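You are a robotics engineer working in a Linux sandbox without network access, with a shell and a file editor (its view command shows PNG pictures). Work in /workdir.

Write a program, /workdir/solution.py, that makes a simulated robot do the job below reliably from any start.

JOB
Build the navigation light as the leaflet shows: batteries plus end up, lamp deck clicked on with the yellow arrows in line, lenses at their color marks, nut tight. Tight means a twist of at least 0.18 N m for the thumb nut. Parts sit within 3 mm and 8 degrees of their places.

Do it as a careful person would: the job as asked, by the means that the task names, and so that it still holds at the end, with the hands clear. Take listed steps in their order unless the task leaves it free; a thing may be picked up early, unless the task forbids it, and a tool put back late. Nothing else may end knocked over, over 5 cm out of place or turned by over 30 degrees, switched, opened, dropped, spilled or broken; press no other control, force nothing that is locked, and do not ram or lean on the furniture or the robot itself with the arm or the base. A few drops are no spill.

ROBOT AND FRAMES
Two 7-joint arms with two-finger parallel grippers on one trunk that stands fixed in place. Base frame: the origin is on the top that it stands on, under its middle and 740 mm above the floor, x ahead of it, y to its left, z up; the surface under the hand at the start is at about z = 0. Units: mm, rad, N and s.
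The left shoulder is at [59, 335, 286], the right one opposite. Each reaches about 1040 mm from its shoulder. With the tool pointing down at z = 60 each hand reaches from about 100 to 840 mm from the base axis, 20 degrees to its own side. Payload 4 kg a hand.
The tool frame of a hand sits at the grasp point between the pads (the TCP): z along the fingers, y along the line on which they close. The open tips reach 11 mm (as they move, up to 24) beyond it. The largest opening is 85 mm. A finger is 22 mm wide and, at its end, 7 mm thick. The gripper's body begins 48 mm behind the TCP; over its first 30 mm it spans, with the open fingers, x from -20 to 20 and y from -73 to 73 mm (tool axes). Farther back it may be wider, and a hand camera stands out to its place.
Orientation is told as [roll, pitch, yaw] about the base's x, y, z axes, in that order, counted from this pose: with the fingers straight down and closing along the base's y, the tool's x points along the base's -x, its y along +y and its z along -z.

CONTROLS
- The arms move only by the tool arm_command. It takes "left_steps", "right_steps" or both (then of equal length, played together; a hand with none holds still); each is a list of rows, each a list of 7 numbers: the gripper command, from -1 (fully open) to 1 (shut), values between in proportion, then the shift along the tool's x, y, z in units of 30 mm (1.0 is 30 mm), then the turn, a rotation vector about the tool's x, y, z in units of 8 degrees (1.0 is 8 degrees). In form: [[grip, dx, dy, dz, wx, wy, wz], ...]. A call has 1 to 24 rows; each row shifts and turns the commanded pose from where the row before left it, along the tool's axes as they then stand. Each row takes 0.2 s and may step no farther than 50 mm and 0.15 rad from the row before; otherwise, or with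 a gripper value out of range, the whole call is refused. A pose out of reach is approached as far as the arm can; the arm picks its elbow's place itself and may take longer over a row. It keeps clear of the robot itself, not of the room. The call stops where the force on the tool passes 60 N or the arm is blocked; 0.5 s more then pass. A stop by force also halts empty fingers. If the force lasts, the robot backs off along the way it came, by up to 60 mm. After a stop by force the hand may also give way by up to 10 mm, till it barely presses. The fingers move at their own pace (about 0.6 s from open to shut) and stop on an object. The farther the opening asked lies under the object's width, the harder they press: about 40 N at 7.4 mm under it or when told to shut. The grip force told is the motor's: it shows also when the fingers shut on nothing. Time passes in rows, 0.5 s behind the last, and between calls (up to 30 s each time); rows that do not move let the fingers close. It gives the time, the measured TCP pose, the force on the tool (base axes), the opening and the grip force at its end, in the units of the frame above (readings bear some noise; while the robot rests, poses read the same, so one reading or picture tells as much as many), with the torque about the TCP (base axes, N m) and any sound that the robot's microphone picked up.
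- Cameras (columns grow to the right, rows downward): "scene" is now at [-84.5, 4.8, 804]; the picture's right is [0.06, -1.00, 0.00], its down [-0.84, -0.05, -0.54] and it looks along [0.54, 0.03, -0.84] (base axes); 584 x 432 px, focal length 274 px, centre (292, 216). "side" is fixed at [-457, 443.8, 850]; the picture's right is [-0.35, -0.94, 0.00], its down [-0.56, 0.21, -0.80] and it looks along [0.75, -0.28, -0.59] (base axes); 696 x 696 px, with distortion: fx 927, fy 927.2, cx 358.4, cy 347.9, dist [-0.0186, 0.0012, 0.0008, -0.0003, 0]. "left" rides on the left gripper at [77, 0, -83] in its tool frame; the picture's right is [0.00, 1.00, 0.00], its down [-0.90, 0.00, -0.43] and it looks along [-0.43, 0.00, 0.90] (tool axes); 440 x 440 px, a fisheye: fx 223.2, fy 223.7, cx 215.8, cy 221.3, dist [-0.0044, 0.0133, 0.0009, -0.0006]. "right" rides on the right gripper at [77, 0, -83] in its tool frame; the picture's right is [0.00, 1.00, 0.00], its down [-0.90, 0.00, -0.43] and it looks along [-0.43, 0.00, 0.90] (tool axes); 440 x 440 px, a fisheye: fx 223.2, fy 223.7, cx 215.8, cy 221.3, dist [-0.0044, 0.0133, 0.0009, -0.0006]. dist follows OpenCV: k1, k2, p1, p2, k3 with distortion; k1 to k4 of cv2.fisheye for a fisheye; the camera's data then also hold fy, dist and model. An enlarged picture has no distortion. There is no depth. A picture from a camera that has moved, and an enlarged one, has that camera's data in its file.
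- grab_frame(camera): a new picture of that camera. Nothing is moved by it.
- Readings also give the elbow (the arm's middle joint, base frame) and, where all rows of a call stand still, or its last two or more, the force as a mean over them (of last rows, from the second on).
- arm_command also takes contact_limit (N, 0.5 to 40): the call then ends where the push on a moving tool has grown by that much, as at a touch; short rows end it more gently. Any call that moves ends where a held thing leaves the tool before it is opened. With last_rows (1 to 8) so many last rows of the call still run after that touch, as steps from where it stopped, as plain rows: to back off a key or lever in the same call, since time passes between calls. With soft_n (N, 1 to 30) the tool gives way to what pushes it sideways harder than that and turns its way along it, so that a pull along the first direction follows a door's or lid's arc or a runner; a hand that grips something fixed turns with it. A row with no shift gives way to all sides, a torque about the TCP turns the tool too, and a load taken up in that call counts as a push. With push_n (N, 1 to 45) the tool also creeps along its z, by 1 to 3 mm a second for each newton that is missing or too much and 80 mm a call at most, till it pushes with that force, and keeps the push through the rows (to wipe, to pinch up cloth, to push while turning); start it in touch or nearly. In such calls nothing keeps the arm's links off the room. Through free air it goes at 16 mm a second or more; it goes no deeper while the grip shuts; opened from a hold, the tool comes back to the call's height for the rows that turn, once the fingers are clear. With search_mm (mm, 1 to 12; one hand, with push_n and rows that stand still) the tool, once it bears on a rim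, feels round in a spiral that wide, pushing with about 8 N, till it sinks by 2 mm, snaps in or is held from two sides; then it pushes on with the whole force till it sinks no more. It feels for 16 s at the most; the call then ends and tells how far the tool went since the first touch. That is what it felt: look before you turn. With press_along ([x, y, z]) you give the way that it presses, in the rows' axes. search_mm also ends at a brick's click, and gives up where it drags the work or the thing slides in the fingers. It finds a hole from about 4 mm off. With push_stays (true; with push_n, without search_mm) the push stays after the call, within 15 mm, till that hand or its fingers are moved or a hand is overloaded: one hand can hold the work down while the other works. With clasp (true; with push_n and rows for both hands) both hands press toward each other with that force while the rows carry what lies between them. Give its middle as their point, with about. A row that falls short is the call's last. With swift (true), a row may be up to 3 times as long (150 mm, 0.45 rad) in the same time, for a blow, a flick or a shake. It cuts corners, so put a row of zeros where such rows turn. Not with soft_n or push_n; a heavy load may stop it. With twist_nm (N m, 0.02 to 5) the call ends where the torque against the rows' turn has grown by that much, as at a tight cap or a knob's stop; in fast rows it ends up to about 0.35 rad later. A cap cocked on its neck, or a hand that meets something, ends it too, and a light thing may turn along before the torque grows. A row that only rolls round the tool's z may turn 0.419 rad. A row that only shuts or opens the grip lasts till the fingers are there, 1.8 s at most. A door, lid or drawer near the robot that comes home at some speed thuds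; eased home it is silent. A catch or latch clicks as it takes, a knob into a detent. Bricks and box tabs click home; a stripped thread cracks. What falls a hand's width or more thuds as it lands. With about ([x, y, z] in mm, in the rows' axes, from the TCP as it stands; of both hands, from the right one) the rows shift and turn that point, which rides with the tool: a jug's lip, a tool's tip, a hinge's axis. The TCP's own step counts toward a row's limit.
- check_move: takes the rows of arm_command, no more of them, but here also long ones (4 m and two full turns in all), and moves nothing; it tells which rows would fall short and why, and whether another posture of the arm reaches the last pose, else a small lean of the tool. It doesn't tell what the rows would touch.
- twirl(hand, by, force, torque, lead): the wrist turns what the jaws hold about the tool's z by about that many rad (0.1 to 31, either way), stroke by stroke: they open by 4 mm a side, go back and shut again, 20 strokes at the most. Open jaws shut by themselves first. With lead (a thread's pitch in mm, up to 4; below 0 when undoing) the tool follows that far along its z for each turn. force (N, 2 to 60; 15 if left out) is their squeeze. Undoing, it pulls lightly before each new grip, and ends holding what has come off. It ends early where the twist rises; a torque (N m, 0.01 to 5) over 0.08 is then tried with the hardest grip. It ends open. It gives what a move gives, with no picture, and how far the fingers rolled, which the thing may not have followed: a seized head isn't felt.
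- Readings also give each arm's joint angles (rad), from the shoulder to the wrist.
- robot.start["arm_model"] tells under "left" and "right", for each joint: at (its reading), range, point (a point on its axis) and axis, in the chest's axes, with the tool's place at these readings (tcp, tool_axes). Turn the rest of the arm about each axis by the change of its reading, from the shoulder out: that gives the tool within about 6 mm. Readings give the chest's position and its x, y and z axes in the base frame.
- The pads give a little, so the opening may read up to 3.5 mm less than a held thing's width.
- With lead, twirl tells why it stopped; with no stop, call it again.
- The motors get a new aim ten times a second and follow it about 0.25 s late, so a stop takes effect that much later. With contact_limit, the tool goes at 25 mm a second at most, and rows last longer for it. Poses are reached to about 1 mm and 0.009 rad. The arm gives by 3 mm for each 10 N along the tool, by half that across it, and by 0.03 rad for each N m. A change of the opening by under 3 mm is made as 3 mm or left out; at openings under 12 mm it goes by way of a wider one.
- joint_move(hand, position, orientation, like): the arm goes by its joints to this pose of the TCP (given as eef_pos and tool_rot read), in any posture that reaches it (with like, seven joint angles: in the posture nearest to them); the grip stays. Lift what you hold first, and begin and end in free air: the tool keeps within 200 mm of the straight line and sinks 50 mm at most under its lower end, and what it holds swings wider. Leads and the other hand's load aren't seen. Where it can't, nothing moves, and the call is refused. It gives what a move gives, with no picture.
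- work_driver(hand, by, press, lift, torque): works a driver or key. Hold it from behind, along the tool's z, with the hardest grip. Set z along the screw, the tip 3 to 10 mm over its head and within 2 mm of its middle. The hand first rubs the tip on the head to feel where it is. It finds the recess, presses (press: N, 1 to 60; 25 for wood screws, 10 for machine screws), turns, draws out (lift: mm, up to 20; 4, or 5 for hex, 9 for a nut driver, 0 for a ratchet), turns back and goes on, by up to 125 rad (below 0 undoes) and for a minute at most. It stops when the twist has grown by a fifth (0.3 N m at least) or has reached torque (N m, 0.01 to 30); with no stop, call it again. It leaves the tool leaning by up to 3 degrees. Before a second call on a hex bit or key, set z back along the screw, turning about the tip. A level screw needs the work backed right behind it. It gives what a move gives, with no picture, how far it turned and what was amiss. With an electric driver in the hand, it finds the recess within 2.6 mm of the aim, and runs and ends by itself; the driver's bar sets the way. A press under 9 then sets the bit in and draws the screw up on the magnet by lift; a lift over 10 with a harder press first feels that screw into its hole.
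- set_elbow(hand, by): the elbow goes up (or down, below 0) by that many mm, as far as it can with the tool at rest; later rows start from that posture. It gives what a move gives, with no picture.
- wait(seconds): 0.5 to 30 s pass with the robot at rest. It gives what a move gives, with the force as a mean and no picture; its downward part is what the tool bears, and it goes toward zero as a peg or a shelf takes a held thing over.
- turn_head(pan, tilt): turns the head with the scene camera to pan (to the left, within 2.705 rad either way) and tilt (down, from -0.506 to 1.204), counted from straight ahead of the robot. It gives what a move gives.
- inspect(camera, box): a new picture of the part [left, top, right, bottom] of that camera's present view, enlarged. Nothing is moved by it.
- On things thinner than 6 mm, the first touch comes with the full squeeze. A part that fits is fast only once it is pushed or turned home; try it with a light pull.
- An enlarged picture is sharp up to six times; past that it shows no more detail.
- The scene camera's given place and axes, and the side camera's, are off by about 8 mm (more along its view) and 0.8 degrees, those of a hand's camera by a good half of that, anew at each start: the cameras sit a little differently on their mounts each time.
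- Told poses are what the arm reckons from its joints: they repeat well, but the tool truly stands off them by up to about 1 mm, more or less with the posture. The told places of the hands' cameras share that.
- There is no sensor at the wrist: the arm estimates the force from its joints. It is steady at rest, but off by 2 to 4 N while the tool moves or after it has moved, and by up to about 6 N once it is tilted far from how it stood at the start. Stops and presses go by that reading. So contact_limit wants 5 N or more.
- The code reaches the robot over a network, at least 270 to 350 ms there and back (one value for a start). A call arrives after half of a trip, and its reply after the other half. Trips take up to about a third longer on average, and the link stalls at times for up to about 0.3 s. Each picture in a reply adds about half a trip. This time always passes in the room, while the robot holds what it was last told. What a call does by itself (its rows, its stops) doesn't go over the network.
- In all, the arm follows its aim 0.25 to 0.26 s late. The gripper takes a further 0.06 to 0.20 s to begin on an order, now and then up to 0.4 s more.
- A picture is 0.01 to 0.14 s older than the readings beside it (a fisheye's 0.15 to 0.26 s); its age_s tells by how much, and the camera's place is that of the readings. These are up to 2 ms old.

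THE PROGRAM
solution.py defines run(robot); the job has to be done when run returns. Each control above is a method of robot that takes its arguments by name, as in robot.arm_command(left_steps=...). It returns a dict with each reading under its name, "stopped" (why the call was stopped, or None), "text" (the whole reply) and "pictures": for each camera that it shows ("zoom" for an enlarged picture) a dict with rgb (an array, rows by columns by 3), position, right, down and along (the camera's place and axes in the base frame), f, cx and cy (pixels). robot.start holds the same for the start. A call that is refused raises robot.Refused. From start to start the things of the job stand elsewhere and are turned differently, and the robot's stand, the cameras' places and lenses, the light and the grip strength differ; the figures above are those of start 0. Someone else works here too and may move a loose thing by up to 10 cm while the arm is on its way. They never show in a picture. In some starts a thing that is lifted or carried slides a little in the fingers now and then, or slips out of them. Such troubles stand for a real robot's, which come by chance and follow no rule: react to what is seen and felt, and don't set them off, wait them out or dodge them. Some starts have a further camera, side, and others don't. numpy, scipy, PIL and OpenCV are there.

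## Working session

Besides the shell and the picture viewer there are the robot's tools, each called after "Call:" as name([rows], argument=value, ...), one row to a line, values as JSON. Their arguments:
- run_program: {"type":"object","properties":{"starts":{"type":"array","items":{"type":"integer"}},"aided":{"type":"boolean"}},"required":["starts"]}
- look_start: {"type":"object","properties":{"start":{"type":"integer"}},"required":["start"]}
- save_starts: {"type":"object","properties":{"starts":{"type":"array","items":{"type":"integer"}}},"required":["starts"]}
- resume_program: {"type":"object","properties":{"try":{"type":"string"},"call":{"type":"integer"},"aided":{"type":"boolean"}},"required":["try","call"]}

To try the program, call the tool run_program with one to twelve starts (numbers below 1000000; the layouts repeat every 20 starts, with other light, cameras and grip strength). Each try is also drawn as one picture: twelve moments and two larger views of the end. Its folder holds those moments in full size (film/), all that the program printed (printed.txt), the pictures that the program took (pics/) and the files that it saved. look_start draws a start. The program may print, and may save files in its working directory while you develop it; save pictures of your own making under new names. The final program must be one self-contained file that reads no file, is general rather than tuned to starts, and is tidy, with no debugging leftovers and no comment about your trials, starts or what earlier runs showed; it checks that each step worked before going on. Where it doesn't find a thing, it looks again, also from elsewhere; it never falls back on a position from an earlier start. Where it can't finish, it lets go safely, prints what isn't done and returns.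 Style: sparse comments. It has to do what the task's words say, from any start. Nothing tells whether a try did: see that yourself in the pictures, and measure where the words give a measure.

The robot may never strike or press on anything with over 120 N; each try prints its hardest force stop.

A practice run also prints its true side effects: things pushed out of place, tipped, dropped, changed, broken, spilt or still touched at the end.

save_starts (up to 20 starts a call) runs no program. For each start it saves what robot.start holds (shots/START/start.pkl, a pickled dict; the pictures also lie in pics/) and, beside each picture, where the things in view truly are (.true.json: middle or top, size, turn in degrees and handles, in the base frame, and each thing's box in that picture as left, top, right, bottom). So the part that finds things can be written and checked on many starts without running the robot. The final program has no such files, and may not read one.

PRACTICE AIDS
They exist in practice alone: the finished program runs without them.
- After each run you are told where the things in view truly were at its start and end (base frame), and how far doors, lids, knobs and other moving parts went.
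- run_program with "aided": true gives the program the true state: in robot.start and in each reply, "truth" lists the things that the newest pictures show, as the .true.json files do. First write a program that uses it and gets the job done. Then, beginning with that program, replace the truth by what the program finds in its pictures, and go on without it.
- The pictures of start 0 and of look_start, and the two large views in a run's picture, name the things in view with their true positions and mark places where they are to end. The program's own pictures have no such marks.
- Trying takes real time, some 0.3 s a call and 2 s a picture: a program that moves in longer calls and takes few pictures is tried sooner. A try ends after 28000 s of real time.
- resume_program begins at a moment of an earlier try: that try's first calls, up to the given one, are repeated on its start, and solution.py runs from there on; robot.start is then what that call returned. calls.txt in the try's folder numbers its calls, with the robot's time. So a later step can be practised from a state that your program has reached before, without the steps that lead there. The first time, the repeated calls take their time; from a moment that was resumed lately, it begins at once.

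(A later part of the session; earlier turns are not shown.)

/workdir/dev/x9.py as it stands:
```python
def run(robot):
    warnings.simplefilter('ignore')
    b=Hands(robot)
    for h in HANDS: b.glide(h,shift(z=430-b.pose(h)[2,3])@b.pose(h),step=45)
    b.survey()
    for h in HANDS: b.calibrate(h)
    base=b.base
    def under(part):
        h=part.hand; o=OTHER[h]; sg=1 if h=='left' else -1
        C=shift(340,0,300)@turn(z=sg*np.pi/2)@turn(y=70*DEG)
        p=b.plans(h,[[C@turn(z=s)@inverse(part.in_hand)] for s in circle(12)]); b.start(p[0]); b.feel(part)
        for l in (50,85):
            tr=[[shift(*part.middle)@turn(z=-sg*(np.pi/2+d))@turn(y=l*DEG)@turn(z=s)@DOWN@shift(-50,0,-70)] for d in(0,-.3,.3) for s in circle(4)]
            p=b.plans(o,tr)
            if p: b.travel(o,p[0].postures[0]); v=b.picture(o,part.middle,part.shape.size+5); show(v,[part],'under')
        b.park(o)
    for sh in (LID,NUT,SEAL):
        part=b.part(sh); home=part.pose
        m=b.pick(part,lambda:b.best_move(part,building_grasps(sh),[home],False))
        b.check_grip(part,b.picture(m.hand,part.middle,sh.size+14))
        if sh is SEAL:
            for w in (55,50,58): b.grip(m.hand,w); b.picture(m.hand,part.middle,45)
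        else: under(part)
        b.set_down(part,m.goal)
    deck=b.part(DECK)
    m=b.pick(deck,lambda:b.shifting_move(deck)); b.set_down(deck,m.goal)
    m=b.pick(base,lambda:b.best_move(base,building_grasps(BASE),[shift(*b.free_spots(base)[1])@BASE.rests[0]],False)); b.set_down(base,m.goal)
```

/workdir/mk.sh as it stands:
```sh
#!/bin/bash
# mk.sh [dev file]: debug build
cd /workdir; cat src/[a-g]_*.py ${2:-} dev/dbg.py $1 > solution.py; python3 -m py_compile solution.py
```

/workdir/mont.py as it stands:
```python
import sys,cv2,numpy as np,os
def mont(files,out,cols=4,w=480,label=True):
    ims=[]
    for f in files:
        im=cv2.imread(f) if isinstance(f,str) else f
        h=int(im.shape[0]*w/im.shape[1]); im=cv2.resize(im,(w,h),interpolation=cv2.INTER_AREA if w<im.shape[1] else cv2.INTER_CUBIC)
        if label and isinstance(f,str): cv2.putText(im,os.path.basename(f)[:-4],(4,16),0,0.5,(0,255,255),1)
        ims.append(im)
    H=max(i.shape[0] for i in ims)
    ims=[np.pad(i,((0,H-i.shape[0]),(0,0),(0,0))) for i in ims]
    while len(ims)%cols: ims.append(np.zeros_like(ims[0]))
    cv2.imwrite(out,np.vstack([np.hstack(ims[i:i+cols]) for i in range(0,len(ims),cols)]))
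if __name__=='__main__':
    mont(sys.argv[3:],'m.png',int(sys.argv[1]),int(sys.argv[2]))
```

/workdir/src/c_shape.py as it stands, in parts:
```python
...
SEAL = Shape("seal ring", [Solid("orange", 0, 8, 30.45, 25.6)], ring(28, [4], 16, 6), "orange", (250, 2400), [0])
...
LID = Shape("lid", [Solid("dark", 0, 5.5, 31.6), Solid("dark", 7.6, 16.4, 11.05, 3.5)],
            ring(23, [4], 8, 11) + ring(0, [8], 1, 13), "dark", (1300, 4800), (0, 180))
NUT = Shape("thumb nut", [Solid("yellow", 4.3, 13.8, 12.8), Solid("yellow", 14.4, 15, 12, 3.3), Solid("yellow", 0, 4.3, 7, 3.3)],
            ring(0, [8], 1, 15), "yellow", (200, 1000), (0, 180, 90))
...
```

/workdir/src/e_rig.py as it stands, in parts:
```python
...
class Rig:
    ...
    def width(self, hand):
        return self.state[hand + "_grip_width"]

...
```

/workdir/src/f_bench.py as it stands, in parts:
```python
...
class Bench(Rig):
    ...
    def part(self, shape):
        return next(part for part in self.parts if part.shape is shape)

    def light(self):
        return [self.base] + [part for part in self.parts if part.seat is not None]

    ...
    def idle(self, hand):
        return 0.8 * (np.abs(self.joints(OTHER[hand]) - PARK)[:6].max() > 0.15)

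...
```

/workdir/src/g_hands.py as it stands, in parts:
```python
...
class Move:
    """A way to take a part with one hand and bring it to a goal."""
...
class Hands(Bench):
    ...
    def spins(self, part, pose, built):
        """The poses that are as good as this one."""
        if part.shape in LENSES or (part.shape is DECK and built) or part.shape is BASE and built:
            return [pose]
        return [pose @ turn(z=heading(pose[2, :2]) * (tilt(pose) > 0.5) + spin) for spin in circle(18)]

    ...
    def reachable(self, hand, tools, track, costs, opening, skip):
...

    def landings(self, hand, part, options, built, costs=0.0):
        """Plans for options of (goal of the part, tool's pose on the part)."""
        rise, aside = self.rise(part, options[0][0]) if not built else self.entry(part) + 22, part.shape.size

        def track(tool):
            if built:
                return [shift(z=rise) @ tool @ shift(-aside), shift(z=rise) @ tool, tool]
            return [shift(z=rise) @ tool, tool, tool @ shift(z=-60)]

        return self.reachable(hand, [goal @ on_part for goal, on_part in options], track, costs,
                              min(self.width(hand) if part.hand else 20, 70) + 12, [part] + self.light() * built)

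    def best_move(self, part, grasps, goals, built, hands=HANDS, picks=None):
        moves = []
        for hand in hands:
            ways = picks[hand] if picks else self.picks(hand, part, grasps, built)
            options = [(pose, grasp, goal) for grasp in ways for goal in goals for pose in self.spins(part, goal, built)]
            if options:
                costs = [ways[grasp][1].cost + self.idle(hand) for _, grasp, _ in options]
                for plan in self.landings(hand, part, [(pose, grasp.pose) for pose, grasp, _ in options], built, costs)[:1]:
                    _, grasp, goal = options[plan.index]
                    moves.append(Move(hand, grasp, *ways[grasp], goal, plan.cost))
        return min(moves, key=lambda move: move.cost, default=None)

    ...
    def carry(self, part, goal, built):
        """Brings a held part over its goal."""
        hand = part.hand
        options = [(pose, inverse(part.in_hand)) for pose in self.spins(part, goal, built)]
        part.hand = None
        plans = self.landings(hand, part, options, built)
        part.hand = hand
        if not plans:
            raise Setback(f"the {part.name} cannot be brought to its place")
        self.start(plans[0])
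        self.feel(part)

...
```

```bash
cd /workdir; R=runs/012_start2; sed -n '18,200p' $R/log.txt | cut -c1-220; python3 mont.py 4 480 $R/o*_grip.jpg $R/o*_under.jpg $R/o04*_measure.jpg $R/o06*_measure.jpg
```

```text
   seen lamp ring 0.62 (301.2 -12.6 0.0|y0.0 t0.0) was None
  #14 [22.1] joint l  p[338.2, 114.8, 212.3] r[0.0, -0.004, 0.004] F[0.6, 0.7, -0.6] Tz-0.05 w85.3/0.0  
   seen green lens 0.85 (519.3 210.3 0.0|y56.5 t0.0) was (524.5 211.1 -0.0|y38.5 t0.0)
   seen lid 0.82 (289.5 -166.8 -0.0|y0.0 t0.0) was (288.0 -178.5 0.0|y-0.0 t0.0)
   seen cell block 0.79 (423.7 173.5 0.0|y89.6 t0.0) was (428.2 169.3 0.0|y89.4 t0.0)
   seen lamp deck 0.72 (209.6 -137.3 30.4|y-133.8 t88.5) was (205.9 -147.8 30.4|y-135.1 t88.5)
   seen red lens 0.68 (475.1 93.7 0.0|y-57.9 t0.0) was (518.5 55.1 0.0|y126.5 t0.0)
   seen battery 0.60 (260.0 -81.5 -0.0|y-0.0 t0.0) was (258.6 -89.5 0.0|y-0.0 t0.0)
   seen thumb nut 0.54 (430.1 -248.3 -0.0|y0.0 t0.0) was (432.4 -264.2 -0.0|y0.0 t0.0)
   measure base 0.99 q0.69 (286.3 119.1 -0.0|y50.1 t0.0) was (286.9 119.8 0.0|y51.3 t0.0) TRUE d[2.9 4.8 0.3] y-40.0 t0
  #17 [27.6] joint l  p[294.9, 123.8, 92.2] r[0.002, -0.003, 0.525] F[-0.9, 0.8, 1.4] Tz0.09 w85.3/0.1  
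  #19 [39.4] joint l  p[232.8, 73.8, 82.3] r[0.003, 0.002, -2.446] F[-1.1, -0.5, 0.0] Tz0.02 w85.3/0.0  
  #21 [41.5] joint l  p[275.2, 102.8, 132.1] r[0.0, 0.004, -2.18] F[-2.3, -0.6, 0.4] Tz-0.17 w85.3/0.0  
  #23 [44.8] joint l  p[263.8, -9.5, 172.5] r[0.0, 0.002, -1.745] F[-2.7, 0.8, 1.3] Tz0.11 w85.3/0.0  
calibrated left q0.78 (282.5 114.9 -0.0|y49.8 t0.0) [((0.12), (0.82)), ((0.29), (0.78)), ((0.2), (0.81)), ((0.17), (0.8)), ((0.07), (0.75))] [-2.61 -2.39 -3.56] [ 2.16 -7.61  2.84]
  #25 [49.7] joint l  p[510.2, 329.0, 644.1] r[0.743, -0.302, -1.259] F[0.1, 0.3, 0.8] Tz0.13 w85.3/0.0  
  #26 [53.1] joint r  p[327.8, 93.5, 211.9] r[0.002, 0.002, -0.438] F[1.8, -0.7, 0.3] Tz0.27 w85.3/0.0  
   seen cell block 0.86 (420.9 164.3 -0.0|y89.8 t0.0) was (423.7 173.5 0.0|y89.6 t0.0)
   seen green lens 0.85 (511.7 206.1 -0.0|y31.3 t0.0) was (519.3 210.3 0.0|y56.5 t0.0)
   seen red lens 0.69 (512.3 56.3 0.0|y135.9 t0.0) was (475.1 93.7 0.0|y-57.9 t0.0)
   seen lamp ring 0.67 (300.5 -18.7 0.0|y-0.0 t0.0) was (301.5 -10.8 -0.0|y0.0 t0.0)
   seen lamp deck 0.67 (206.3 -146.7 30.4|y-133.3 t88.5) was (209.6 -137.3 30.4|y-133.8 t88.5)
   seen battery 0.58 (257.1 -90.1 -0.0|y0.0 t0.0) was (260.0 -81.5 -0.0|y-0.0 t0.0)
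   measure base 0.99 q0.68 (284.8 111.0 -0.0|y50.1 t0.0) was (284.8 111.8 0.0|y47.3 t0.0) TRUE d[ 0.8 -3.2  0.3] y-40.0 t0
  #29 [59.5] joint r  p[293.5, 115.6, 92.5] r[-0.002, 0.004, 0.527] F[0.7, 0.5, 1.3] Tz0.3 w85.3/0.1  
  #31 [69.8] joint r  p[231.9, 65.7, 81.8] r[-0.005, 0.0, -2.447] F[0.7, -0.2, -1.1] Tz0.34 w85.3/0.0  
  #33 [71.9] joint r  p[267.8, 100.6, 132.1] r[-0.002, 0.0, -2.62] F[-0.3, -1.7, -0.6] Tz0.15 w85.3/0.1  
  #35 [76.3] joint r  p[262.8, -17.3, 172.6] r[0.0, 0.004, -1.747] F[0.7, 0.4, 0.8] Tz-0.02 w85.3/0.0  
calibrated right q0.77 (284.1 115.2 -0.0|y49.9 t0.0) [((0.05), (0.81)), ((0.12), (0.75)), ((0.07), (0.79)), ((0.27), (0.81)), ((0.14), (0.75))] [ 3.15 -4.63 -3.71] [-11.84   0.49   0.12]
pick lid right cost 0.91 tool (289.5 -166.8 32.3|y-140.0 t0.0) goal (289.5 -166.8 -0.0|y0.0 t0.0)
  #37 [79.4] joint r  p[289.0, -167.4, 116.9] r[0.0, 0.0, -2.449] F[0.4, -0.1, -0.6] Tz0.18 w85.3/0.3  
  #38 [80.8] arm_c r  p[289.4, -167.1, 116.9] r[0.002, -0.002, -2.447] F[0.5, -0.3, -1.3] Tz0.15 w40.1/0.1  
   seen lid 0.92 (285.1 -175.4 -0.0|y0.0 t0.0) was (289.5 -166.8 -0.0|y0.0 t0.0)
   seen thumb nut 0.86 (427.0 -258.4 -0.0|y0.0 t0.0) was (430.1 -248.3 -0.0|y0.0 t0.0)
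   seen lamp ring 0.54 (296.8 -11.1 0.0|y0.0 t0.0) was (300.5 -18.7 0.0|y-0.0 t0.0)
   measure lid 0.70 q0.51 (285.3 -175.1 -0.0|y0.0 t0.0) was (285.1 -175.4 -0.0|y0.0 t0.0) TRUE d[ 0.1 -0.4  0.2] y19.0 t0
  #41 [83.8] arm_c r  p[285.6, -174.8, 64.8] r[0.002, -0.005, -2.438] F[1.4, -0.5, 0.9] Tz0.23 w40.1/0.1  
  #42 [86.0] arm_c r {'contact_limit': 9} p[285.6, -175.2, 32.2] r[0.002, -0.005, -2.436] F[1.8, 0.1, 0.8] Tz0.18 w40.1/0.1  
  #43 [87.5] arm_c r  p[285.6, -175.1, 32.5] r[0.002, -0.003, -2.436] F[2.0, 0.2, 1.0] Tz0.18 w22.1/42.8  
  #44 [89.2] arm_c r  p[285.6, -175.5, 118.0] r[0.002, -0.002, -2.437] F[-0.1, -0.9, -1.1] Tz0.1 w22.1/42.9  
   grip lid q0.78 [0.2 0.2 0.1|-0.0 0.2 -0.0] loose q0.78 [0.2 0.2 0.1|-0.0 0.2 -0.1] TRUE d[0.4 0.4 0.7] y19.0 t0
  #46 [95.1] joint r  p[340.1, -30.5, 311.1] r[-1.213, 0.17, -3.07] F[-0.3, -0.9, 0.6] Tz-0.06 w22.1/42.8  
  #47 [98.6] joint l  p[402.9, 28.4, 347.1] r[-0.876, 0.0, -0.298] F[-1.0, 0.1, -0.5] Tz0.21 w85.3/0.1  
  #49 [101.9] joint l  p[408.7, 44.1, 308.0] r[-1.489, 0.003, -0.299] F[-3.0, 0.4, -0.6] Tz0.65 w85.3/0.2  
  #51 [107.0] joint l  p[511.2, 329.0, 644.0] r[0.744, -0.302, -1.263] F[-1.7, 2.1, 0.1] Tz0.18 w85.3/0.2  
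  #52 [112.3] joint r  p[289.5, -166.7, 117.7] r[0.002, -0.005, -2.44] F[0.0, -0.5, -0.4] Tz0.04 w22.1/43.0  
   grip lid q0.78 [-0.4 -0.0 -0.2|0.0 -0.2 0.0] loose q0.78 [-0.4 -0.0 -0.2|0.0 -0.2 -0.0] TRUE d[0.6 0.1 0.3] y19.0 t0
  #54 [114.7] arm_c r  p[289.2, -165.9, 41.7] r[0.002, -0.007, -2.44] F[0.6, -1.6, 0.5] Tz0.28 w22.1/42.6  
  #55 [116.6] arm_c r {'contact_limit': 6} p[289.3, -166.1, 32.8] r[0.0, -0.005, -2.44] F[1.2, 0.4, 0.3] Tz0.23 w22.1/42.4 STOP:stopped in row 4 (right hand): the force on the tool changed by as much as was asked; the co
  #56 [117.8] arm_c r  p[289.4, -166.1, 32.7] r[0.0, -0.005, -2.44] F[1.3, 0.5, 0.0] Tz0.23 w36.7/0.0  
  #57 [119.6] arm_c r  p[289.3, -165.9, 92.5] r[0.0, -0.005, -2.439] F[0.6, -0.3, -0.6] Tz0.06 w36.7/0.0  
pick thumb nut right cost 0.17 tool (427.0 -258.4 29.5|y-160.0 t0.0) goal (427.0 -258.4 -0.0|y0.0 t0.0)
  #58 [121.8] joint r  p[427.1, -259.0, 114.0] r[-0.005, 0.0, -2.792] F[0.6, -0.1, 0.0] Tz0.23 w36.7/0.1  
  #59 [123.0] arm_c r  p[426.7, -258.5, 114.0] r[-0.003, 0.0, -2.791] F[0.3, -0.1, -0.3] Tz0.19 w43.5/0.0  
   measure thumb nut 0.93 q0.76 (426.6 -257.8 0.0|y-0.0 t0.0) was (426.4 -258.0 -0.0|y0.0 t0.0) TRUE d[ 0.4  0.  -0.5] y-48.0 t0
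  #62 [125.9] arm_c r  p[426.8, -257.7, 62.0] r[0.005, -0.005, -2.791] F[-0.3, -0.3, 0.7] Tz0.36 w43.5/0.1  
  #63 [128.1] arm_c r {'contact_limit': 9} p[426.5, -257.5, 29.6] r[0.005, -0.005, -2.791] F[0.9, -1.1, 0.8] Tz0.21 w43.5/0.1  
  #64 [129.5] arm_c r  p[426.6, -257.4, 29.8] r[0.005, -0.004, -2.791] F[0.7, -1.0, 1.0] Tz0.21 w25.5/42.8  
  #65 [131.3] arm_c r  p[427.0, -257.5, 115.2] r[0.005, 0.0, -2.791] F[0.0, 0.4, -1.8] Tz0.0 w25.5/42.9  
   grip thumb nut q0.86 [-0.0 0.1 0.0|0.0 -0.2 -0.0] loose q0.88 [-0.7 0.1 0.8|0.0 -1.3 -0.0] TRUE d[1.  0.5 0.9] y-48.0 t0
  #67 [136.9] joint r  p[340.5, -28.2, 309.9] r[-1.127, -0.647, 2.864] F[0.1, -0.6, -0.3] Tz-0.1 w25.5/42.6  
  #68 [140.5] joint l  p[403.8, 28.7, 347.1] r[-0.873, 0.002, -0.298] F[-2.0, 1.1, 1.4] Tz0.34 w85.3/0.0  
  #70 [143.8] joint l  p[409.0, 44.0, 308.5] r[-1.484, 0.0, -0.304] F[-3.2, 0.7, 0.4] Tz0.76 w85.3/0.1  
  #72 [148.8] joint l  p[510.5, 328.9, 644.1] r[0.742, -0.298, -1.255] F[-0.3, -0.1, 1.3] Tz0.13 w85.3/0.0  
  #73 [156.1] joint r  p[427.5, -258.3, 115.2] r[0.002, -0.004, -1.398] F[-0.4, -0.8, -1.1] Tz0.1 w25.5/42.7  
   grip thumb nut q0.88 [-0.4 0.2 -0.2|0.0 -0.2 -0.0] loose q0.90 [-1.2 0.2 0.7|0.0 -1.2 -0.1] TRUE d[ 0.6 -0.5 -0.1] y32.0 t0
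  #75 [158.4] arm_c r  p[426.0, -257.9, 38.8] r[0.01, 0.003, -1.398] F[0.0, -0.2, -0.1] Tz0.12 w25.5/42.8  
  #76 [160.0] arm_c r {'contact_limit': 6} p[426.9, -257.5, 30.0] r[0.01, 0.001, -1.398] F[1.4, -0.6, 3.8] Tz0.23 w25.5/42.9  
  #77 [161.4] arm_c r  p[425.7, -257.8, 28.7] r[0.01, 0.001, -1.398] F[0.4, -0.7, 0.5] Tz0.06 w39.4/0.1  
  #78 [163.3] arm_c r  p[425.7, -258.1, 88.9] r[0.01, 0.001, -1.398] F[-0.9, -0.8, -1.0] Tz-0.05 w39.4/0.1  
```

View /workdir/m.png

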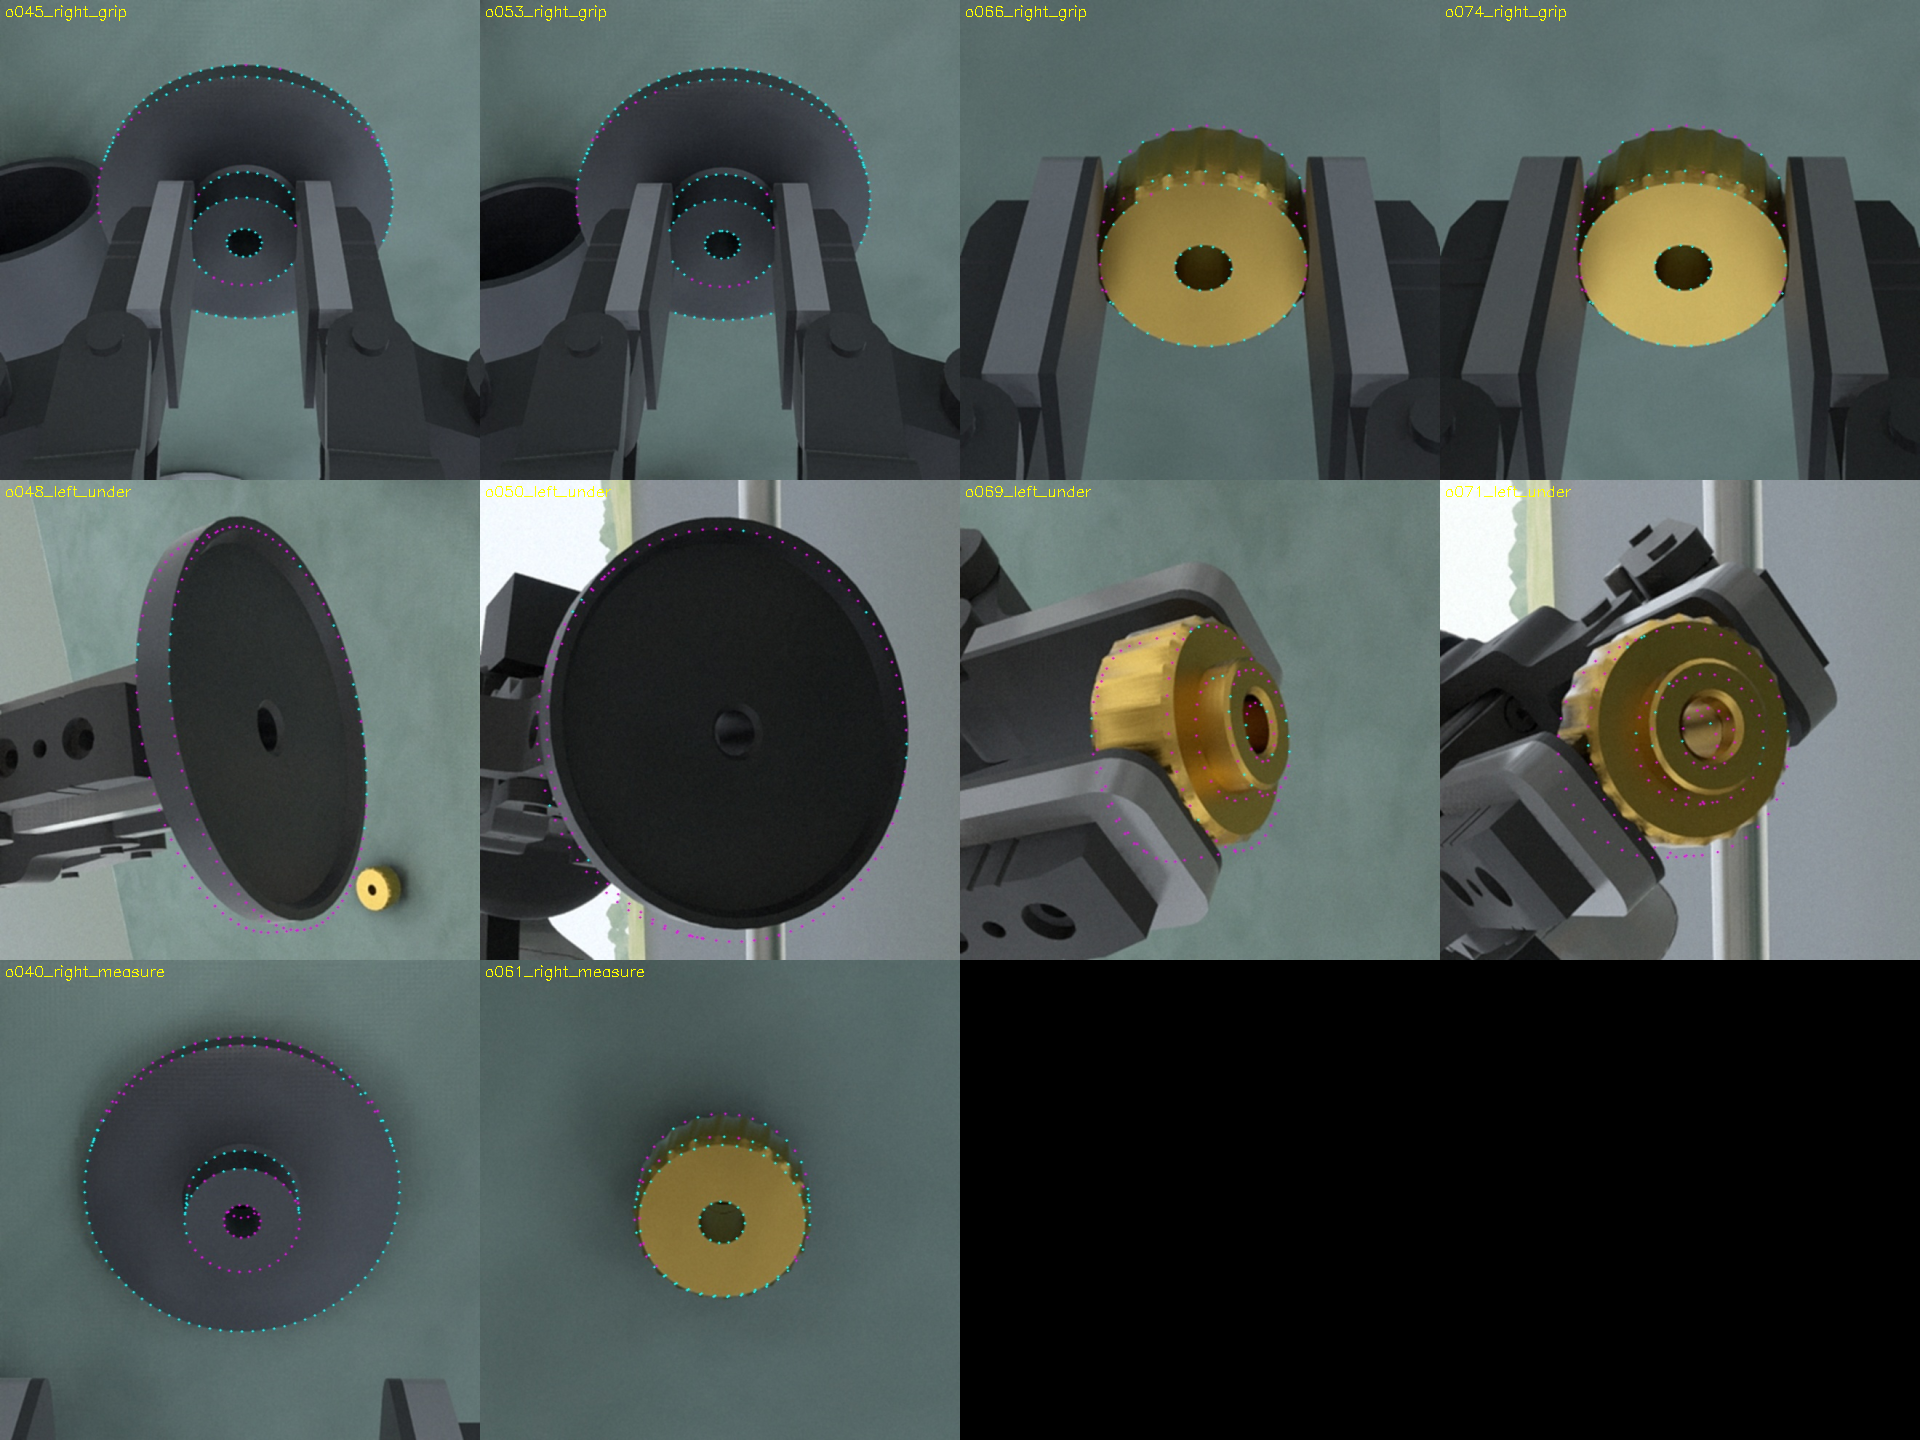

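```bash
cd /workdir; python3 - <<'E'
p='src/g_hands.py'; s=open(p).read()
s=s.replace('''    def landings(self, hand, part, options, built, costs=0.0):''','''    def landings(self, hand, part, width, options, built, costs=0.0):''')
s=s.replace('''        return self.reachable(hand, [goal @ on_part for goal, on_part in options], track, costs,
                              min(self.width(hand) if part.hand else 20, 70) + 12, [part] + self.light() * built)''','''        return self.reachable(hand, [goal @ on_part for goal, on_part in options], track, costs, width + 8,
                              [part] + self.light() * built)''')
old=s[s.index("            options = [(pose, grasp, goal) for grasp in ways"):s.index("        return min(moves, key=lambda move: move.cost, default=None)")]
s=s.replace(old,'''            for width in {grasp.width for grasp in ways}:
                options = [(pose, grasp, goal) for grasp in ways if grasp.width == width
                           for goal in goals for pose in self.spins(part, goal, built)]
                costs = [ways[grasp][1].cost + self.idle(hand) for _, grasp, _ in options]
                for plan in self.landings(hand, part, width, [(pose, grasp.pose) for pose, grasp, _ in options], built, costs)[:1]:
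                    _, grasp, goal = options[plan.index]
                    moves.append(Move(hand, grasp, *ways[grasp], goal, plan.cost))
''')
s=s.replace("plans = self.landings(hand, part, options, built)","plans = self.landings(hand, part, part.width, options, built)")
open(p,'w').write(s)
p='dev/x9.py'; s=open(p).read()
s=s.replace("for sh in (LID,NUT,SEAL):","for sh in (SEAL,):")
open(p,'w').write(s)
E
./mk.sh dev/x9.py
```

```text
(no output)
```

Call:
run_program(starts=[2], aided=true)

```text
start 2: the program ran to its end; ended at 155 s after 87 calls; force stops 0; side effects: none; picture: runs/013_start2/film.png
truly, at the start (base frame, mm): light base middle [284.0, 115.0, 22.0], turned -40.0 degrees; battery middle [271.0, 216.0, 25.0], turned -79.0 degrees; battery middle [543.0, 392.0, 25.0], turned -130.0 degrees; battery middle [360.0, -2.0, 25.0], turned -171.0 degrees; battery middle [255.0, -87.0, 25.0], turned 13.0 degrees; seal ring middle [444.0, -13.0, 4.0], turned 73.0 degrees; lamp ring middle [296.0, -11.0, 10.0], turned -86.0 degrees; lens segment middle [496.0, 74.0, 18.0], turned 127.0 degrees; lens segment middle [530.0, 224.0, 18.0], turned 38.0 degrees; lens segment middle [490.0, 291.0, 18.0], turned -69.0 degrees; lid middle [285.0, -175.0, 8.0], turned 19.0 degrees; lamp deck middle [167.0, -182.0, 32.0], turned -36.0 degrees; thumb nut middle [426.0, -258.0, 8.0], turned -48.0 degrees; cell block middle [420.0, 168.0, 9.0], turned -90.0 degrees; navigation light leaflet middle [651.0, -92.0, 133.0], turned -92.0 degrees
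truly, at the end (base frame, mm): light base middle [300.0, 100.0, 22.0], turned -50.0 degrees; battery middle [271.0, 216.0, 25.0], turned -79.0 degrees; battery middle [543.0, 392.0, 25.0], turned -130.0 degrees; battery middle [360.0, -2.0, 25.0], turned -171.0 degrees; battery middle [255.0, -87.0, 25.0], turned 13.0 degrees; seal ring middle [442.0, -13.0, 4.0], turned 73.0 degrees; lamp ring middle [296.0, -11.0, 10.0], turned -86.0 degrees; lens segment middle [496.0, 74.0, 18.0], turned 127.0 degrees; lens segment middle [530.0, 224.0, 18.0], turned 38.0 degrees; lens segment middle [490.0, 291.0, 18.0], turned -69.0 degrees; lid middle [285.0, -175.0, 8.0], turned 19.0 degrees; lamp deck middle [221.0, -300.0, 32.0], turned -53.0 degrees; thumb nut middle [426.0, -258.0, 8.0], turned -48.0 degrees; cell block middle [420.0, 168.0, 9.0], turned -90.0 degrees; navigation light leaflet middle [651.0, -92.0, 133.0], turned -92.0 degrees
```

```bash
cd /workdir; R=runs/013_start2; sed -n '/^pick seal/,$p' $R/log.txt | cut -c1-220; ls $R/pics/*.png | tail -14; python3 mont.py 4 480 $(ls $R/pics/*.png | tail -15 | head -7) $R/o*_grip.jpg
```

```text
pick seal ring right cost 0.14 tool (451.1 -15.9 20.1|y-100.0 t0.0) goal (451.1 -15.9 0.0|y0.0 t0.0)
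  #37 [79.3] joint r  p[451.3, -16.2, 104.8] r[-0.005, 0.0, -1.749] F[0.2, 0.1, 0.5] Tz0.08 w85.3/0.1  
  #38 [80.5] arm_c r  p[451.2, -16.2, 104.9] r[-0.003, 0.0, -1.749] F[0.2, 0.0, 0.2] Tz0.08 w79.2/0.1  
   seen seal ring 0.82 (444.1 -13.5 0.0|y0.0 t0.0) was (451.1 -15.9 0.0|y0.0 t0.0)
   seen battery 0.76 (360.1 -2.4 -0.0|y-0.0 t0.0) was None
   seen lamp ring 0.63 (296.4 -11.5 0.0|y0.0 t0.0) was (299.8 -20.0 0.0|y0.0 t0.0)
pick seal ring right cost 0.07 tool (444.1 -13.5 20.1|y-80.0 t0.0) goal (451.1 -15.9 0.0|y0.0 t0.0)
  #40 [83.6] arm_c r  p[444.1, -13.0, 105.4] r[0.003, 0.0, -1.393] F[2.1, -0.8, 0.5] Tz-0.03 w79.2/0.0  
   measure seal ring 0.92 q0.93 (444.1 -13.1 0.0|y0.0 t0.0) was (444.1 -13.5 0.0|y0.0 t0.0) TRUE d[ 0.1 -0.5  0. ] y73.0 t0
  #42 [85.5] arm_c r  p[443.9, -13.0, 51.9] r[0.004, 0.0, -1.396] F[1.1, 0.4, -0.1] Tz0.36 w79.2/0.1  
  #43 [87.7] arm_c r {'contact_limit': 9} p[444.4, -13.0, 19.3] r[0.004, 0.0, -1.396] F[0.5, -0.7, 1.3] Tz0.16 w79.2/0.0  
  #44 [88.9] arm_c r  p[444.5, -12.9, 19.8] r[0.004, 0.0, -1.396] F[-0.1, -0.1, 1.1] Tz0.14 w58.8/0.8  
  #45 [90.8] arm_c r  p[443.7, -13.4, 105.4] r[0.004, 0.0, -1.396] F[0.3, -1.3, -0.4] Tz0.27 w58.1/0.0  
   grip seal ring q0.04 [-0.1 -0.0 -0.0|0.0 0.1 0.0] loose q0.06 [-1.7 -0.0 -2.0|-0.0 -4.0 0.0] TRUE d[ 1.7 -0.5 85.6] y73.0 t0
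  #47 [92.8] arm_c r  p[443.7, -13.2, 104.9] r[0.004, 0.0, -1.396] F[0.2, -1.7, -0.6] Tz0.22 w55.1/0.0  
  #49 [94.4] arm_c r  p[443.7, -13.2, 104.9] r[0.004, 0.0, -1.396] F[0.3, -1.6, -0.5] Tz0.23 w50.0/0.0  
  #51 [96.1] arm_c r  p[443.6, -13.4, 104.8] r[0.004, 0.0, -1.396] F[0.3, -1.6, -0.6] Tz0.22 w58.1/0.0  
  #53 [97.8] joint r  p[451.0, -15.5, 105.1] r[0.004, 0.0, -1.395] F[-0.2, 0.7, 0.0] Tz0.08 w58.1/0.0  
   grip seal ring q0.07 [-0.1 -0.0 -0.0|-0.0 0.0 0.0] loose q0.06 [-1.3 -0.0 -2.4|-0.0 -8.8 -0.0] TRUE d[ 9.  -2.7 85.3] y73.0 t0
  #55 [100.2] arm_c r  p[451.6, -15.6, 29.0] r[0.004, 0.0, -1.396] F[0.5, -1.2, 0.5] Tz0.15 w58.1/0.0  
  #56 [101.8] arm_c r {'contact_limit': 6} p[451.9, -15.6, 27.6] r[0.002, 0.0, -1.396] F[0.3, 0.1, 0.6] Tz0.38 w58.5/0.0 STOP:stopped in row 4 (right hand): the force on the tool changed by as much as was asked; the comm
  #57 [103.0] arm_c r  p[451.9, -15.6, 27.5] r[0.004, 0.0, -1.396] F[0.3, 0.0, -0.3] Tz0.38 w73.1/0.1  
  #58 [104.8] arm_c r  p[451.1, -15.8, 87.6] r[0.004, 0.0, -1.396] F[0.2, -0.4, 0.5] Tz-0.15 w73.1/0.1  
pick lamp deck left cost 4.91 tool (194.8 -163.1 44.3|y-133.2 t1.5) goal (265.0 -274.0 30.4|y-150.0 t88.5)
  #59 [108.7] joint r  p[510.2, -329.3, 643.2] r[0.726, 0.36, -1.943] F[-0.6, -0.3, -0.8] Tz0.02 w73.1/0.0  
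  #60 [113.0] joint l  p[196.3, -161.0, 128.7] r[0.005, -0.025, -2.325] F[-3.2, 1.0, 1.2] Tz0.18 w85.3/0.0  
  #61 [114.2] arm_c l  p[196.5, -161.8, 128.9] r[0.006, -0.026, -2.325] F[-2.9, 1.1, 0.2] Tz0.21 w79.2/0.1  
   seen lid 0.87 (284.3 -175.8 -0.0|y0.0 t0.0) was (288.0 -166.5 -0.0|y-0.0 t0.0)
   seen lamp deck 0.80 (202.1 -144.4 30.4|y-134.4 t88.5) was (208.6 -148.4 30.4|y-133.2 t88.5)
   measure lamp deck 0.87 q0.65 (201.7 -144.2 30.4|y-134.0 t88.5) was (202.1 -144.4 30.4|y-134.4 t88.5) TRUE d[-1.3  0.5 -0.2] y-36.0 t89
  #64 [117.7] arm_c l  p[187.7, -158.0, 76.5] r[-0.009, -0.025, -2.341] F[-1.2, 2.0, 0.4] Tz0.13 w79.2/0.0  
  #65 [120.0] arm_c l {'contact_limit': 9} p[188.2, -159.1, 44.7] r[-0.009, -0.026, -2.34] F[-0.9, 0.9, 2.0] Tz0.17 w79.2/0.1  
  #66 [121.9] arm_c l  p[188.2, -159.2, 45.0] r[-0.007, -0.026, -2.34] F[-1.3, 0.8, 1.8] Tz0.16 w59.8/42.6  
  #67 [123.5] arm_c l  p[188.4, -159.2, 117.0] r[-0.007, -0.024, -2.34] F[-1.2, -1.3, -1.5] Tz-0.12 w59.8/42.7  
  #68 [126.1] joint l  p[247.3, -283.8, 116.5] r[-0.007, -0.026, -2.615] F[-1.8, 0.2, -1.2] Tz-0.05 w59.8/42.7  
   grip lamp deck q0.78 [0.1 0.2 -0.4|-0.0 -0.1 -0.2] loose q0.77 [0.3 0.2 -0.8|-0.0 -0.2 -0.2] TRUE d[-0.2  0.2 -0.8] y-50.0 t88
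  #70 [128.3] arm_c l  p[247.6, -283.9, 54.9] r[-0.006, -0.028, -2.623] F[-1.9, 0.7, 0.8] Tz0.04 w59.8/42.6  
  #71 [129.9] arm_c l {'contact_limit': 6} p[248.0, -284.3, 45.0] r[-0.007, -0.026, -2.624] F[-1.1, 0.2, 2.4] Tz0.25 w59.8/42.9  
  #72 [131.1] arm_c l  p[248.0, -284.3, 44.9] r[-0.007, -0.026, -2.624] F[-1.0, 0.0, 2.3] Tz0.24 w74.1/0.1  
  #73 [132.9] arm_c l  p[249.8, -283.7, 104.4] r[-0.007, -0.026, -2.624] F[-3.1, 1.3, -1.6] Tz0.02 w74.1/0.0  
pick base left cost 0.49 tool (284.1 115.1 47.2|y-70.1 t0.0) goal (300.0 100.0 0.0|y0.0 t0.0)
  #74 [137.2] joint l  p[284.2, 115.2, 132.1] r[0.002, 0.002, -1.218] F[-1.7, 1.0, 0.4] Tz0.09 w74.1/0.0  
  #75 [138.3] arm_c l  p[284.3, 114.9, 132.0] r[0.002, 0.002, -1.22] F[-1.7, 0.8, 0.4] Tz0.09 w68.0/0.1  
   measure base 0.98 q0.73 (282.5 114.6 -0.0|y49.6 t0.0) was (282.6 114.6 -0.0|y49.5 t0.0) TRUE d[-1.4 -0.4  0.2] y-40.0 t0
  #78 [141.3] arm_c l  p[282.5, 114.8, 79.4] r[-0.003, -0.003, -1.227] F[-1.8, 0.1, 0.4] Tz-0.09 w68.0/0.0  
  #79 [143.6] arm_c l {'contact_limit': 9} p[282.1, 114.5, 47.2] r[-0.003, -0.003, -1.227] F[-2.0, 1.2, 0.6] Tz0.14 w68.0/0.2  
  #80 [145.3] arm_c l  p[282.4, 114.7, 47.2] r[0.0, -0.005, -1.227] F[-0.2, 1.5, 0.2] Tz0.01 w49.6/43.1  
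  #81 [147.1] arm_c l  p[282.1, 115.0, 132.3] r[0.0, -0.002, -1.227] F[-1.5, 2.2, -4.5] Tz0.1 w49.6/43.0  
  #82 [148.6] joint l  p[300.1, 100.4, 131.5] r[0.003, -0.007, -1.391] F[-2.1, 0.1, -2.1] Tz-0.08 w49.6/42.3  
   grip base q0.79 [-0.1 -0.6 -0.0|0.2 -0.6 0.0] loose q0.80 [0.1 -0.8 -0.2|0.3 -1.0 0.2] TRUE d[ 0.2  0.3 -0.5] y-50.0 t0
  #84 [150.9] arm_c l  p[299.7, 100.2, 56.8] r[0.0, 0.009, -1.389] F[-0.3, -0.1, -2.2] Tz0.19 w49.6/42.4  
  #85 [152.5] arm_c l {'contact_limit': 6} p[299.8, 100.0, 47.3] r[0.0, 0.009, -1.389] F[-3.2, 1.4, -2.5] Tz0.33 w49.6/42.4  
  #86 [153.7] arm_c l  p[300.0, 99.7, 47.5] r[0.0, 0.009, -1.389] F[-3.2, 0.6, 1.0] Tz0.28 w63.2/0.0  
  #87 [155.3] arm_c l  p[299.9, 99.8, 107.1] r[0.0, 0.009, -1.389] F[-0.7, 0.0, -0.5] Tz-0.37 w63.2/0.2  
runs/013_start2/pics/045_zoom.png
runs/013_start2/pics/048_zoom.png
runs/013_start2/pics/051_zoom.png
runs/013_start2/pics/057_zoom.png
runs/013_start2/pics/059_zoom.png
runs/013_start2/pics/062_zoom.png
runs/013_start2/pics/064_zoom.png
runs/013_start2/pics/066_zoom.png
runs/013_start2/pics/076_zoom.png
runs/013_start2/pics/078_zoom.png
runs/013_start2/pics/085_zoom.png
runs/013_start2/pics/094_zoom.png
runs/013_start2/pics/095_zoom.png
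runs/013_start2/pics/102_zoom.png
```

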